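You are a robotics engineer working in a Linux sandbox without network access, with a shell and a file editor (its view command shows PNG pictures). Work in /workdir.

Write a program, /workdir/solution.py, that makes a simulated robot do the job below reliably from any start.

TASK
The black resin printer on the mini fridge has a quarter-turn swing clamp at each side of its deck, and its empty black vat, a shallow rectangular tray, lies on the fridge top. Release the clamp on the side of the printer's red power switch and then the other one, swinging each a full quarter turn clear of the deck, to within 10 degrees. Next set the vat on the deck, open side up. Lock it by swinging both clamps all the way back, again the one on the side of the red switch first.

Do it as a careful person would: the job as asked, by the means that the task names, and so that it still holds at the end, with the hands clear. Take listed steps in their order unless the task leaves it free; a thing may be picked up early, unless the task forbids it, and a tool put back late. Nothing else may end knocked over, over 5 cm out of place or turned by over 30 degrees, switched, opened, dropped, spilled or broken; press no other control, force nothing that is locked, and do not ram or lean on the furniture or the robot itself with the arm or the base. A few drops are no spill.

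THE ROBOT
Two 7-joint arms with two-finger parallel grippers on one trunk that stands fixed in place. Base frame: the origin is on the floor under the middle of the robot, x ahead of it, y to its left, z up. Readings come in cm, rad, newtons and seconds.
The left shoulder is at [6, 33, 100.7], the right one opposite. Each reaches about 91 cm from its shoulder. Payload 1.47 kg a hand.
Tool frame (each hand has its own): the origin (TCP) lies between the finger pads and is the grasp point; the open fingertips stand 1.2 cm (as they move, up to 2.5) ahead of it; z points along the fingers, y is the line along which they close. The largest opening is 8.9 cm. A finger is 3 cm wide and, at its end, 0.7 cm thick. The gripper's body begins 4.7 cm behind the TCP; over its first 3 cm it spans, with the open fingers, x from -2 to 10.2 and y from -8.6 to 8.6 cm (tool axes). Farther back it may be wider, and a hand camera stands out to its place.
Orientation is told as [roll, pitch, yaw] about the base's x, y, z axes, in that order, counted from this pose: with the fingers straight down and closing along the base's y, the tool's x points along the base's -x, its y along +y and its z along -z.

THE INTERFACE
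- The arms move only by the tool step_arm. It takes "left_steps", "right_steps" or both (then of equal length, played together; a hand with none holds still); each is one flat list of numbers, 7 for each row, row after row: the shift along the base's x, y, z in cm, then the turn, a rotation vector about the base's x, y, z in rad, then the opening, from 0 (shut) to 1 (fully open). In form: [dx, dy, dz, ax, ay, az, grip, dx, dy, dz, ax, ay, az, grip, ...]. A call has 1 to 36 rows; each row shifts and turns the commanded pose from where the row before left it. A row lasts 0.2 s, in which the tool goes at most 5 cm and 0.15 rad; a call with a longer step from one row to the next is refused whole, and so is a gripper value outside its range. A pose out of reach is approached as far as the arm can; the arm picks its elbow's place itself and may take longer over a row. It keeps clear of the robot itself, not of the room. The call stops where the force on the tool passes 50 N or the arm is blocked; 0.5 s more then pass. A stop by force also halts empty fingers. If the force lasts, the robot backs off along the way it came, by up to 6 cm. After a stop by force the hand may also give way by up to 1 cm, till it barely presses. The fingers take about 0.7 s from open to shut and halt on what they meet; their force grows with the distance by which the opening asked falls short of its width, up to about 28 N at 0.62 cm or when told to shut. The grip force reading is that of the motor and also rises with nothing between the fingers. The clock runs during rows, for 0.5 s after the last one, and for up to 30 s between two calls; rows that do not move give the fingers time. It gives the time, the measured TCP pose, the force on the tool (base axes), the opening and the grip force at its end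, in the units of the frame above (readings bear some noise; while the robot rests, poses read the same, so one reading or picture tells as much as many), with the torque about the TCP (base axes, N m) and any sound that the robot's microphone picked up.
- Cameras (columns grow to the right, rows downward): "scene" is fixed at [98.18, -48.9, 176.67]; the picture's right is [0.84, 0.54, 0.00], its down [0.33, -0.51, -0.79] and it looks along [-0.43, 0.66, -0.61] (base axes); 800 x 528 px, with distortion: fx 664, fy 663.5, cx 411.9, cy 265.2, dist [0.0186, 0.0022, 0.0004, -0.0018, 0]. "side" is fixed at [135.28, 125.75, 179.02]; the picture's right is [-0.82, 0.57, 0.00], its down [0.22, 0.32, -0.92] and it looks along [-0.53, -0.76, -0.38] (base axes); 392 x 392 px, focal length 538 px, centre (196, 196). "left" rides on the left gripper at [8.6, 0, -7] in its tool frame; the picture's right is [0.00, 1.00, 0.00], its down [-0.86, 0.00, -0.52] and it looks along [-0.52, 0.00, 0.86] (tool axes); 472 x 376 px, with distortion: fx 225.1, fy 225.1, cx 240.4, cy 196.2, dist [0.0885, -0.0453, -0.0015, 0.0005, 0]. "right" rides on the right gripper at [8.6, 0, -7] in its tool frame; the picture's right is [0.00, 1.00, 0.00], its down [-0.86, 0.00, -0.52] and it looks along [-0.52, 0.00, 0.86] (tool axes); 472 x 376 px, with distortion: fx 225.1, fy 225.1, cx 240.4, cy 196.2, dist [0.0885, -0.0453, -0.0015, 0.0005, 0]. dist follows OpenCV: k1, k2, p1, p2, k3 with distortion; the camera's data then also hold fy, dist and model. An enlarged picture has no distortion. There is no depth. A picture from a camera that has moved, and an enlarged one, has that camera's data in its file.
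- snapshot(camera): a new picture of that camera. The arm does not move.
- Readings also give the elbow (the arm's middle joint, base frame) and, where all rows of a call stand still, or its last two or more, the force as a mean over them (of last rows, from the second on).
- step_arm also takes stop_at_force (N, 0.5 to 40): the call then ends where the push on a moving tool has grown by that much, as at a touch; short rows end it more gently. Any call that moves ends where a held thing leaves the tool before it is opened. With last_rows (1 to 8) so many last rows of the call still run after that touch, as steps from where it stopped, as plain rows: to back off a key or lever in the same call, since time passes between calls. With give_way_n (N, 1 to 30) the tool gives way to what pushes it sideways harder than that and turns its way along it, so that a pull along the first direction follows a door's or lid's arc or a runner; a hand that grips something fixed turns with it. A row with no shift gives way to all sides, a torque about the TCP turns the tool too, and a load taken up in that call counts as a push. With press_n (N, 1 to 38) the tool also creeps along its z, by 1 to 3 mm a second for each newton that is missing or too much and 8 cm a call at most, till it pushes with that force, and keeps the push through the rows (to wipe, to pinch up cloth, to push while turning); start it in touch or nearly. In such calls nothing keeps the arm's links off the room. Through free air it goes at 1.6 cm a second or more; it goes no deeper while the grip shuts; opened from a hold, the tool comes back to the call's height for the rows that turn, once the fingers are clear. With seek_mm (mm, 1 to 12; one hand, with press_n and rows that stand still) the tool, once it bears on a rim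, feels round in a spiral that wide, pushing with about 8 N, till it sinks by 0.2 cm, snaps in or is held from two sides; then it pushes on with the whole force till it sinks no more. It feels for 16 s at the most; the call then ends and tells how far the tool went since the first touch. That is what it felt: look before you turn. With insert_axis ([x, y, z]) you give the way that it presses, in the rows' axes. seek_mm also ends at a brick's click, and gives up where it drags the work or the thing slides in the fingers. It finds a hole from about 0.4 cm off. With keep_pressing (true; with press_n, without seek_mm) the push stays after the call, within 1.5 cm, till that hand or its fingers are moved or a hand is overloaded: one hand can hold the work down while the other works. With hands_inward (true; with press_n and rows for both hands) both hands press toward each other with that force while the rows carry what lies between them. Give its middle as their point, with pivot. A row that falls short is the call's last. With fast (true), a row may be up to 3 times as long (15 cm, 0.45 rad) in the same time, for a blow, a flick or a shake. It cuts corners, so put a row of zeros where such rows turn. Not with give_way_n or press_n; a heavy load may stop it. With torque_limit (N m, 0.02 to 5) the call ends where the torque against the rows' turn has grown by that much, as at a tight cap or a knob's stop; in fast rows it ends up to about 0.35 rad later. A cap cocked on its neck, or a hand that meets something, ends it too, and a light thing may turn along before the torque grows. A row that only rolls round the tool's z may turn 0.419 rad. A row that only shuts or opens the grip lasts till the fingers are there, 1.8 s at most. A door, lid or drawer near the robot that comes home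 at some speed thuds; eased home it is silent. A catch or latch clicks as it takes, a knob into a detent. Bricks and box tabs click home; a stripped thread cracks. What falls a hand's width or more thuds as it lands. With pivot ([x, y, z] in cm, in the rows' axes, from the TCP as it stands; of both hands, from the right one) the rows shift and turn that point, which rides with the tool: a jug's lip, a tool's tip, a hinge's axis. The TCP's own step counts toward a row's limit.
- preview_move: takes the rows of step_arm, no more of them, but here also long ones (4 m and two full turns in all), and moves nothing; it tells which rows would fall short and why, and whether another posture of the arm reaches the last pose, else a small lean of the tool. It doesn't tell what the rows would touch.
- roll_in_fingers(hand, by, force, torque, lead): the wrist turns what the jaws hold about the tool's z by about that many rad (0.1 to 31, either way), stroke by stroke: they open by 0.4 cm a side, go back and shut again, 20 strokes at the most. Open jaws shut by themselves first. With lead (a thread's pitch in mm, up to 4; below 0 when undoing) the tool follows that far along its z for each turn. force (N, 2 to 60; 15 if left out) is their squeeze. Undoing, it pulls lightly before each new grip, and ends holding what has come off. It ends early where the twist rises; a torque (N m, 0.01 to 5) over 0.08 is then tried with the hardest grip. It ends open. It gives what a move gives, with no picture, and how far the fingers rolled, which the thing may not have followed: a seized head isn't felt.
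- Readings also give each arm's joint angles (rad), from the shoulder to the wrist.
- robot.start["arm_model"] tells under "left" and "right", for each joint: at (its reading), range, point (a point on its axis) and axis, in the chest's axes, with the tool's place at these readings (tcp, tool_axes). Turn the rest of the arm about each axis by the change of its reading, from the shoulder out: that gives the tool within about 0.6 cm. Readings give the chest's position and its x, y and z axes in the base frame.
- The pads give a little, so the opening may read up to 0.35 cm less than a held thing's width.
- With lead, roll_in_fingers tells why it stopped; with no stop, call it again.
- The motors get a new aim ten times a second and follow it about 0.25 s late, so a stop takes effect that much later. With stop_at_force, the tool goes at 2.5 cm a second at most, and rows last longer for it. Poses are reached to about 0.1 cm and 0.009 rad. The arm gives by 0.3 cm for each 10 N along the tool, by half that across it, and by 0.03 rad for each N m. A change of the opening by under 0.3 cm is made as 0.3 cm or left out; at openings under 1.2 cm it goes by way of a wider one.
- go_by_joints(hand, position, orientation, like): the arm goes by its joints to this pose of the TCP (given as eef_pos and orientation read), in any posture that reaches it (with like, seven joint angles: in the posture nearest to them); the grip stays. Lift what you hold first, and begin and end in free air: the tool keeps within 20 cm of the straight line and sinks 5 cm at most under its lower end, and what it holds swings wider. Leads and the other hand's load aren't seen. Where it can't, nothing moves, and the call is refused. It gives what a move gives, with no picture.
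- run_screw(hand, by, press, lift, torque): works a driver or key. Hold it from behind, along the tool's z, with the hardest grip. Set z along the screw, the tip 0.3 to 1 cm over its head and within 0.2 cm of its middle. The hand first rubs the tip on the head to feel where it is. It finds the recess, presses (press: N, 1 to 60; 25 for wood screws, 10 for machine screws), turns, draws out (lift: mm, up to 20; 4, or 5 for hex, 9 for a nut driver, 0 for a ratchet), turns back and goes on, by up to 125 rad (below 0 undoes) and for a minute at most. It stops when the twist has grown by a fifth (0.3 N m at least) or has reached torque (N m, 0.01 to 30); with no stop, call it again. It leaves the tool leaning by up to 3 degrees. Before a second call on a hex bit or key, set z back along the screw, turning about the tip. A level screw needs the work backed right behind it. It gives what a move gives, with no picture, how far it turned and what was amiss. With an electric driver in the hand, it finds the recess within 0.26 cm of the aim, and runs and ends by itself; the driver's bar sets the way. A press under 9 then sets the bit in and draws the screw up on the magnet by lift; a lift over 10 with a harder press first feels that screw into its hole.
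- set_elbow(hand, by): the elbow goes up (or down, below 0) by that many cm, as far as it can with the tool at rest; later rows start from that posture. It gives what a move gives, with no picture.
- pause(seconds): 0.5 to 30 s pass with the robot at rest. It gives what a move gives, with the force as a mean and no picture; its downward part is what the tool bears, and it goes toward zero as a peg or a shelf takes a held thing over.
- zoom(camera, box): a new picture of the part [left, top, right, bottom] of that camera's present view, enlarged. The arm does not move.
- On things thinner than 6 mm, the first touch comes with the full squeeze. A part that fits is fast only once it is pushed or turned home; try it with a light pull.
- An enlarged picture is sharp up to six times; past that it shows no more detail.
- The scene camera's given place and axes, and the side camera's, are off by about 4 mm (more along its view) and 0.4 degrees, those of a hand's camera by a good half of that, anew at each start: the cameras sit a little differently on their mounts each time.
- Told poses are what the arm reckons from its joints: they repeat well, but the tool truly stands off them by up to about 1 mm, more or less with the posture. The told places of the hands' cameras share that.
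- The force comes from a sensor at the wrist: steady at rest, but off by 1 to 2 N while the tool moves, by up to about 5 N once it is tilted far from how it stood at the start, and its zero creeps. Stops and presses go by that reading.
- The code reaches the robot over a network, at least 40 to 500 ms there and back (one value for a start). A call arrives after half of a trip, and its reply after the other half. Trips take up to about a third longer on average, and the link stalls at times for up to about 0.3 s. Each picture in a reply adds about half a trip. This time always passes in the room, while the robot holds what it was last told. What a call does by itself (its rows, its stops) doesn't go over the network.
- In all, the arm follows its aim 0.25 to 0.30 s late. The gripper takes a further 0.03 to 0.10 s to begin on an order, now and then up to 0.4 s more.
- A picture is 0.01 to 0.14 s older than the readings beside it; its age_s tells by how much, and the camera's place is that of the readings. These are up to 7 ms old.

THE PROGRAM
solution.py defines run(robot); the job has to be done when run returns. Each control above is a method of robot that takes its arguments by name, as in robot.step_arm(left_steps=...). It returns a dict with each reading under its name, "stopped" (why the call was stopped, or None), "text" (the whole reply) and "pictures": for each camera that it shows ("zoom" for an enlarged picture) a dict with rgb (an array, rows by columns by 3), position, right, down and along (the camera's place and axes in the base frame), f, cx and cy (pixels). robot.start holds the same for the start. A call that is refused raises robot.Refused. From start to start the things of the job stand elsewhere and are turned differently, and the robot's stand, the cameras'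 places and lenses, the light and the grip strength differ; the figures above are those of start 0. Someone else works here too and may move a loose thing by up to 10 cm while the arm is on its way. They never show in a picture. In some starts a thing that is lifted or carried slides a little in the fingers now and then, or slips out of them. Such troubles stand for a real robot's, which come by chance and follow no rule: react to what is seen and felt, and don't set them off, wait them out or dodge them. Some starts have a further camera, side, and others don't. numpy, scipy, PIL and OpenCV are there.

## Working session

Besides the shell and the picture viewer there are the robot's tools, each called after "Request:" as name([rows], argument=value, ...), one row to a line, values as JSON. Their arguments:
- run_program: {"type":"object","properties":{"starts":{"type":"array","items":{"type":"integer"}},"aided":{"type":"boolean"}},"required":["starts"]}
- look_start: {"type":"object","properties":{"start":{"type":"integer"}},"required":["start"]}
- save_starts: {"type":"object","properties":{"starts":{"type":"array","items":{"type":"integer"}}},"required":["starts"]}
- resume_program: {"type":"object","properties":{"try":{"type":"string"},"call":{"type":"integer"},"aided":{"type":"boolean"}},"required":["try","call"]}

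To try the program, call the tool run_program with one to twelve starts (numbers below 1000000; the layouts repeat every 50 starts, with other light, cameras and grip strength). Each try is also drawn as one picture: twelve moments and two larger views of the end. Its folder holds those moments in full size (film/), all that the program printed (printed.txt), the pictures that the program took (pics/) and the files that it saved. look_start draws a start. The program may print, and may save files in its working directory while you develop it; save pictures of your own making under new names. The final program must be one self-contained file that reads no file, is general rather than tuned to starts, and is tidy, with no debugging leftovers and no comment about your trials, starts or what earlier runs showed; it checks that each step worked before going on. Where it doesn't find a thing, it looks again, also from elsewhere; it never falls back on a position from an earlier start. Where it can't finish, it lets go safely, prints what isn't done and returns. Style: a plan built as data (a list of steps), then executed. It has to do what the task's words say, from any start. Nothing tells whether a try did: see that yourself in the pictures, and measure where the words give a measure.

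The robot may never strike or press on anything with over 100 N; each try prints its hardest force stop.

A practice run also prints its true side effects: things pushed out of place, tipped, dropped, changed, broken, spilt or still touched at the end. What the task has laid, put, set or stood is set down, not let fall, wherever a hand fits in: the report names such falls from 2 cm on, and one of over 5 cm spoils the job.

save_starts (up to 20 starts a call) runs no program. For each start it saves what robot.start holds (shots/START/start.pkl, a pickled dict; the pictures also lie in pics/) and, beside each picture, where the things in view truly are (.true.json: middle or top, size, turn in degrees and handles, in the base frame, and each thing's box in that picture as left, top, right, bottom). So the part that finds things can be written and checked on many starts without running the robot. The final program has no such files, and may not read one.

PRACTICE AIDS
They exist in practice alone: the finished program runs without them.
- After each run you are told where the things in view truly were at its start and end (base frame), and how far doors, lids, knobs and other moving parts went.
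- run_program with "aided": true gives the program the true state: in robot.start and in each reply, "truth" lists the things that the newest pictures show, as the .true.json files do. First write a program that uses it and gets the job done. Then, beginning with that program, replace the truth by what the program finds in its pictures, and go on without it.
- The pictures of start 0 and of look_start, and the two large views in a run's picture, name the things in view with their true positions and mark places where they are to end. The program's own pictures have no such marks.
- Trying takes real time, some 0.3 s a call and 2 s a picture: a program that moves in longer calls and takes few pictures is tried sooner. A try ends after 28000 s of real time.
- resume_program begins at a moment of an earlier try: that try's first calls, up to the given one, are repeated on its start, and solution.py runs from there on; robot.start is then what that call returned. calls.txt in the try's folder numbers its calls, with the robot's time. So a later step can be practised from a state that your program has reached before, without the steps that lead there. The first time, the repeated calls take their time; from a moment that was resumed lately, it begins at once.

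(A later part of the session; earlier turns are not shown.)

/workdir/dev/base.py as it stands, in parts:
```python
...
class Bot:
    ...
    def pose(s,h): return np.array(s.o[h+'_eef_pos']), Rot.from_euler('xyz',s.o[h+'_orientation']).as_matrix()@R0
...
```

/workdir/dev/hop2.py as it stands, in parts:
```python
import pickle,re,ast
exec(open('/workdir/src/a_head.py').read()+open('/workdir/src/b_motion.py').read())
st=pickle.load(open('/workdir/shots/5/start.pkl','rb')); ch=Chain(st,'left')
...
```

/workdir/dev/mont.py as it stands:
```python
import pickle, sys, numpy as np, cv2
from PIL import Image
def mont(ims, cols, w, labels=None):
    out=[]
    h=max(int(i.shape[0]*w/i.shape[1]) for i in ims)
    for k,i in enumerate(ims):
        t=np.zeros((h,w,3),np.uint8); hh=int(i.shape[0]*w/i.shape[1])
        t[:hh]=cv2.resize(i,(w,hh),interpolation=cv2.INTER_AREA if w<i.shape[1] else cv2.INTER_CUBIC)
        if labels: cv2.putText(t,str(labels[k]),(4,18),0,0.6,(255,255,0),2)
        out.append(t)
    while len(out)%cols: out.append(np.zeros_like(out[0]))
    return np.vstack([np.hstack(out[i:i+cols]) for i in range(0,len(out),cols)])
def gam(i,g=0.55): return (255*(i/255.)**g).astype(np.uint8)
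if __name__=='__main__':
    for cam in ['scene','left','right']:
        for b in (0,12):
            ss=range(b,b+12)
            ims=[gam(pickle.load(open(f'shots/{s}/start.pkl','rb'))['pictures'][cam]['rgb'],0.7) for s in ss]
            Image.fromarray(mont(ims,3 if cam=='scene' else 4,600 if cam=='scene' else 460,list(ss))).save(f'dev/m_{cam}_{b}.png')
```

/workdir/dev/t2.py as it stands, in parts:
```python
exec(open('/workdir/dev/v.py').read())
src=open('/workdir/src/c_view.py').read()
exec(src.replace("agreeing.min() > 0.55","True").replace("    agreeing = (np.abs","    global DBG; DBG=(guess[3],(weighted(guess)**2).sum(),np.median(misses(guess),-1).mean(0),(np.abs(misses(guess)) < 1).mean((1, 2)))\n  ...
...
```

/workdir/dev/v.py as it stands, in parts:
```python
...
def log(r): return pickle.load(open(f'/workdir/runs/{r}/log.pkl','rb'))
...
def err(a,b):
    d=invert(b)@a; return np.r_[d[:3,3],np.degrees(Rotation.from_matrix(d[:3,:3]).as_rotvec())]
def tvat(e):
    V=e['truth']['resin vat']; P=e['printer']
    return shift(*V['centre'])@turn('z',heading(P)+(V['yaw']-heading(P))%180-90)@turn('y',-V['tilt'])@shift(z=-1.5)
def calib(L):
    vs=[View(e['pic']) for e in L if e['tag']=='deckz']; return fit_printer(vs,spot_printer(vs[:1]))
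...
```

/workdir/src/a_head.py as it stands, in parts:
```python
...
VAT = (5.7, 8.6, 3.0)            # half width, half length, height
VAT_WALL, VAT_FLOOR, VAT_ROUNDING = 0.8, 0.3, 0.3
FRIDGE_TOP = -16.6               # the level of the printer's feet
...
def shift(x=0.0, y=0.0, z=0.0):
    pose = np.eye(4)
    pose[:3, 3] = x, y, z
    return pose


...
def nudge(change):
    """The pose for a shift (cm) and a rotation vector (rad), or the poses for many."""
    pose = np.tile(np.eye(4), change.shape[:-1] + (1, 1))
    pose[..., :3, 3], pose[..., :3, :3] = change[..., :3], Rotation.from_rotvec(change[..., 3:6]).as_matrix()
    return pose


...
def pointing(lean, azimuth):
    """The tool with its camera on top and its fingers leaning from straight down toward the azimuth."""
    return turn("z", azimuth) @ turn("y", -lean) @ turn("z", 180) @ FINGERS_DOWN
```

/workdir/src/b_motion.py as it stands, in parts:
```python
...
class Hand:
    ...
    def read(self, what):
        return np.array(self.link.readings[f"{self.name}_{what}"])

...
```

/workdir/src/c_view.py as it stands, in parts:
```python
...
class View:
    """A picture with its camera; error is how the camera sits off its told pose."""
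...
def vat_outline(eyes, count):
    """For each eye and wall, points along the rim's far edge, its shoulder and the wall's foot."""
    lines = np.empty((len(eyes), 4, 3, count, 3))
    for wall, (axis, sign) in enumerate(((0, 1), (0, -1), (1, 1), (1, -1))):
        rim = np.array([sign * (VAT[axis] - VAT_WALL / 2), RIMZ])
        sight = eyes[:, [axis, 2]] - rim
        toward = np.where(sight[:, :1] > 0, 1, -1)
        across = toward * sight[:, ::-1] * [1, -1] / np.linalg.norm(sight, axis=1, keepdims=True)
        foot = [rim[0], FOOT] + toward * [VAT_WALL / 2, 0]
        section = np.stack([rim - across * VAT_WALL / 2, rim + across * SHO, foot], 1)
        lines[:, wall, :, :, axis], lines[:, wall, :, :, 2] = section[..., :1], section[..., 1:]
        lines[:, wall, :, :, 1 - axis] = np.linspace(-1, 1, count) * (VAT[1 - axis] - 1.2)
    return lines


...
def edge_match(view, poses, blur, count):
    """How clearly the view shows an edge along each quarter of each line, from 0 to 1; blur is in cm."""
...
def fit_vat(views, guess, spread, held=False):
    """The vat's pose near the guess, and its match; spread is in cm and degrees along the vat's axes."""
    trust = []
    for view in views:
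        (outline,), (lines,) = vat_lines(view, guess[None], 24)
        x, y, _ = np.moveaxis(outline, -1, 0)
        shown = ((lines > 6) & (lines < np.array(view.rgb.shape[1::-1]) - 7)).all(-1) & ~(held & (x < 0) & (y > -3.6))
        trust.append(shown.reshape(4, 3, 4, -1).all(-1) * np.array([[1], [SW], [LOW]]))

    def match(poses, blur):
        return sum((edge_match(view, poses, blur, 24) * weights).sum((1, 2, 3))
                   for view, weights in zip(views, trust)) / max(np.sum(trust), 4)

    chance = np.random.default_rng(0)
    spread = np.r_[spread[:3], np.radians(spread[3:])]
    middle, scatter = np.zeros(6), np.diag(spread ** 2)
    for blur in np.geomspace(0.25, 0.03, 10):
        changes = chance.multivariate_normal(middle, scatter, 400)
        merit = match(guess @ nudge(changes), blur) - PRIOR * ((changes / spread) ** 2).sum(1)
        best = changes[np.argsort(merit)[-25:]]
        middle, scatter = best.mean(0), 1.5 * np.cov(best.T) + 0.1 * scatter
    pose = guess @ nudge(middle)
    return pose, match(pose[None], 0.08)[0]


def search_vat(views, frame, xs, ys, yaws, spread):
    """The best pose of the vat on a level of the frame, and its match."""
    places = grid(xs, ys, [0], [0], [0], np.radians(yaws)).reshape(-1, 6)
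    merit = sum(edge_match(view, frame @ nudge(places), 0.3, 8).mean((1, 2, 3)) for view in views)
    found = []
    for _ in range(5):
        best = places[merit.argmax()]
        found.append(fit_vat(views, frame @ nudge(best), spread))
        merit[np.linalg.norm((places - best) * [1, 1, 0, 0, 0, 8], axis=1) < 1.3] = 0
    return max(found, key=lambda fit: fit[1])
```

```bash
cd /workdir && python3 - <<'E'
s=open('/workdir/src/c_view.py').read()
s=s.replace("RIMZ","VAT[2] - 0.25").replace("FOOT","VAT_FLOOR").replace("across * SHO","across * VAT_WALL / 3").replace("+ G0)","+ 0.12)").replace("[[1], [SW], [LOW]]","[[1], [0.7], [0.4]]").replace("PRIOR","0.004")
s=s.replace('''    def match(poses, blur):
        return sum((edge_match(view, poses, blur, 24) * weights).sum((1, 2, 3))
                   for view, weights in zip(views, trust)) / max(np.sum(trust), 4)
''','''    wall_trust = np.sum(trust, axis=(0, 2, 3))
    if (wall_trust > 0).sum() < 3:
        return guess, 0

    def support(poses, blur):
        return sum((edge_match(view, poses, blur, 24) * weights).sum((2, 3)) for view, weights in zip(views, trust))
''').replace('''[0.4]]))

    wall_trust''','''[0.4]]))
    wall_trust''')
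s=s.replace("merit = match(guess @ nudge(changes), blur) - ","merit = support(guess @ nudge(changes), blur).sum(1) / wall_trust.sum() - ")
s=s.replace("    return pose, match(pose[None], 0.08)[0]","    return pose, (support(pose[None], 0.08)[0, wall_trust > 0] / wall_trust[wall_trust > 0]).min()")
s=s.replace('''    """The vat's pose near the guess, and its match; spread is in cm and degrees along the vat's axes."""''','''    """The vat's pose near the guess, and how clearly its faintest wall in view shows there.

    The spread tells how far the guess may be off, in cm and degrees along the vat's axes.
    """''')
open('/workdir/src/c_view.py','w').write(s)
s=open('/workdir/src/a_head.py').read()
s=s.replace("VAT_WALL, VAT_FLOOR, VAT_ROUNDING = 0.8, 0.3, 0.3","VAT_WALL, VAT_FLOOR = 0.8, 0.33")
open('/workdir/src/a_head.py','w').write(s)
E
cat > dev/t8.py <<'E'
exec(open('/workdir/dev/v.py').read())
RS=sys.argv[1:]
LY=[0.4,0.4,0.03,0.2,0.2,3]; G=shift(VAT_WALL/2-VAT[0],0,3.6)@pointing(47,-90)
for r in RS:
    L=log(r); P,ce=calib(L); V=lambda t:[(View(e['pic'],ce),e) for e in L if e['tag']==t]; o=r
    for tag,i in(('vat',0),('vatz',1),('above',0),('above',-1),('held',0),('seated',0)):
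        if not V(tag): continue
        v,e=V(tag)[i]; T=P if tag=='seated' else tvat(e); sp=[0.08,0.4,0.03,0.1,0.1,0.4] if tag=='held' else LY
        o+=' | %s %.2f'%(tag,fit_vat([v],T,sp,tag=='held')[1]); f=[]
        for d in ([0,2.2],[0,-2.2],[0,4],[0,-4])+(() if tag=='held' else([2,0],[-2,0],[-3,3])):
            p,m=fit_vat([v],T@shift(*d),sp,tag=='held')
            if np.abs(err(p,T)[:2]).max()>0.4: f.append(m)
        o+=' (%.2f)'%max(f)
    print(o)
E
python3 dev/t8.py 012_start7 012_start28 019_start0 > /tmp/a.txt & python3 dev/t8.py 019_start3 019_start5 019_start11; wait; cat /tmp/a.txt
```

```text
019_start3 | vat 0.49 (0.25) | vatz 0.47 (0.29) | above 0.24 (0.22) | above 0.53 (0.23) | held 0.49 (0.22) | seated 0.47 (0.30)
019_start5 | vat 0.53 (0.40) | vatz 0.48 (0.03) | above 0.32 (0.20) | above 0.53 (0.22) | held 0.43 (0.22)
019_start11 | vat 0.36 (0.32) | vatz 0.40 (0.22) | above 0.27 (0.27) | above 0.48 (0.26) | held 0.39 (0.25) | seated 0.11 (0.28)
012_start7 | vat 0.44 (0.19) | vatz 0.41 (0.26) | above 0.32 (0.26) | above 0.32 (0.26) | held 0.47 (0.23) | seated 0.49 (0.33)
012_start28 | vat 0.42 (0.34) | vatz 0.48 (0.29) | above 0.22 (0.18) | above 0.22 (0.18) | held 0.38 (0.21) | seated 0.47 (0.32)
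019_start0 | vat 0.40 (0.13) | vatz 0.42 (0.22) | above 0.23 (0.18) | above 0.47 (0.20) | held 0.36 (0.10) | seated 0.47 (0.30)
```

```bash
cd /workdir && cat > dev/t9.py <<'E'
exec(open('/workdir/dev/v.py').read())
src=open('/workdir/src/c_view.py').read()
exec(src.replace("wall_trust[wall_trust > 0]).min()","wall_trust[wall_trust > 0])").replace("return max(found, key=lambda fit: fit[1])","return found"))
LY=[0.4,0.4,0.03,0.2,0.2,3]
def show(F,T): return ' '.join('[%.1f %.2f %.2f]'%(np.abs(err(p,T)[:2]).max(),np.mean(m),np.min(m)) for p,m in F)
for r in sys.argv[1:]:
    L=log(r); P,ce=calib(L); V=lambda t:[(View(e['pic'],ce),e) for e in L if e['tag']==t]
    v,e=V('vat')[0]; print(r,'wide',show(search_vat([v],P@shift(z=FRIDGE_TOP),np.arange(-27,-14,.5),np.arange(-19,21,.5),np.arange(-90,90,5),LY),tvat(e)))
    v,e=V('vatz')[1]; a=np.arange(-3,3.1,.4); print('   close',show(search_vat([v],tvat(e),a,a,np.arange(-14,15,4),LY),tvat(e)))
    for v,e in V('seated')[:1]: print('   deck',show(search_vat([v],P@shift(z=.2),np.arange(-8,2,.4),np.arange(-2,2.1,.4),np.arange(-15,16,3),[0.4,0.4,0.3,1.5,2,3]),P))
    for v,e in V('deck')[:1]+V('exit1')[-1:]: print('   other',show(search_vat([v],P@shift(z=FRIDGE_TOP),np.arange(-27,-14,.5),np.arange(-19,21,.5),np.arange(-90,90,5),LY),tvat(e)))
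E
python3 dev/t9.py 012_start7 012_start28 019_start0 > /tmp/a.txt & python3 dev/t9.py 019_start3 019_start5 019_start11; wait; cat /tmp/a.txt
```

```text
019_start3 wide [0.1 0.56 0.49] [1.3 0.41 0.25] [2.9 0.32 0.04] [0.1 0.56 0.48] [0.1 0.56 0.48]
   close [0.1 0.52 0.47] [0.1 0.52 0.47] [0.1 0.52 0.47] [0.1 0.52 0.47] [0.1 0.52 0.47]
   deck [0.1 0.57 0.48] [0.2 0.54 0.45] [1.1 0.48 0.35] [0.1 0.54 0.48] [0.1 0.57 0.47]
   other [0.2 0.57 0.46] [1.5 0.40 0.12] [2.8 0.33 0.04] [0.2 0.53 0.40] [0.2 0.54 0.43]
   other [14.4 0.26 0.03] [15.0 0.22 0.20] [14.6 0.21 0.07] [14.1 0.13 0.05] [17.1 0.19 0.01]
019_start5 wide [0.1 0.58 0.53] [0.2 0.58 0.53] [1.5 0.44 0.32] [0.1 0.58 0.53] [1.2 0.37 0.18]
   close [0.0 0.54 0.49] [0.4 0.50 0.43] [0.0 0.54 0.48] [0.0 0.54 0.49] [0.0 0.54 0.49]
   other [8.2 0.19 0.10] [5.9 0.19 0.09] [5.0 0.23 0.03] [5.8 0.19 0.08] [11.8 0.23 0.18]
   other [0.7 0.54 0.47] [2.8 0.40 0.10] [2.0 0.39 0.17] [0.3 0.53 0.39] [0.7 0.54 0.47]
019_start11 wide [0.5 0.52 0.43] [0.3 0.52 0.48] [0.3 0.52 0.48] [3.8 0.29 0.06] [0.5 0.52 0.43]
   close [0.2 0.46 0.40] [0.2 0.46 0.40] [1.3 0.28 0.10] [0.2 0.46 0.40] [1.9 0.35 0.22]
   deck [2.3 0.40 0.25] [0.9 0.30 0.28] [1.8 0.37 0.28] [0.8 0.31 0.18] [0.4 0.21 0.14]
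   other [0.5 0.35 0.03] [7.9 0.18 0.06] [13.8 0.18 0.12] [0.3 0.30 0.03] [15.4 0.18 0.12]
   other [6.3 0.23 0.08] [2.2 0.27 0.07] [3.6 0.22 0.09] [4.3 0.00 0.00] [2.9 0.28 0.14]
012_start7 wide [0.0 0.53 0.44] [1.4 0.34 0.19] [0.0 0.52 0.44] [0.1 0.52 0.45] [2.8 0.28 0.03]
   close [0.1 0.49 0.41] [0.1 0.49 0.41] [0.1 0.49 0.41] [0.1 0.49 0.41] [0.1 0.49 0.41]
   deck [0.1 0.54 0.49] [0.1 0.54 0.49] [0.6 0.50 0.36] [0.1 0.54 0.49] [1.8 0.35 0.14]
   other [0.2 0.44 0.33] [13.7 0.25 0.12] [13.4 0.25 0.11] [16.1 0.25 0.10] [0.2 0.42 0.33]
012_start28 wide [0.2 0.50 0.42] [0.8 0.44 0.34] [1.8 0.33 0.11] [2.9 0.31 0.07] [0.8 0.44 0.33]
   close [0.1 0.51 0.48] [0.1 0.51 0.48] [0.1 0.51 0.48] [0.1 0.51 0.48] [0.1 0.51 0.48]
   deck [0.1 0.53 0.48] [0.2 0.51 0.48] [0.2 0.52 0.47] [0.1 0.52 0.48] [1.2 0.39 0.22]
   other [6.8 0.19 0.07] [6.1 0.19 0.07] [11.0 0.17 0.07] [11.9 0.18 0.13] [5.4 0.17 0.05]
019_start0 wide [0.1 0.46 0.40] [1.1 0.31 0.13] [0.1 0.46 0.41] [0.1 0.46 0.40] [3.7 0.23 0.02]
   close [0.1 0.50 0.42] [0.1 0.50 0.42] [0.1 0.50 0.42] [0.1 0.50 0.42] [0.1 0.50 0.42]
   deck [0.2 0.52 0.46] [1.1 0.47 0.36] [0.3 0.52 0.46] [0.2 0.51 0.46] [1.0 0.27 0.18]
   other [0.2 0.54 0.50] [16.1 0.18 0.09] [16.3 0.23 0.05] [13.1 0.21 0.07] [13.3 0.23 0.07]
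   other [15.4 0.17 0.14] [15.2 0.18 0.03] [15.5 0.19 0.08] [14.7 0.23 0.04] [14.8 0.17 0.03]
```

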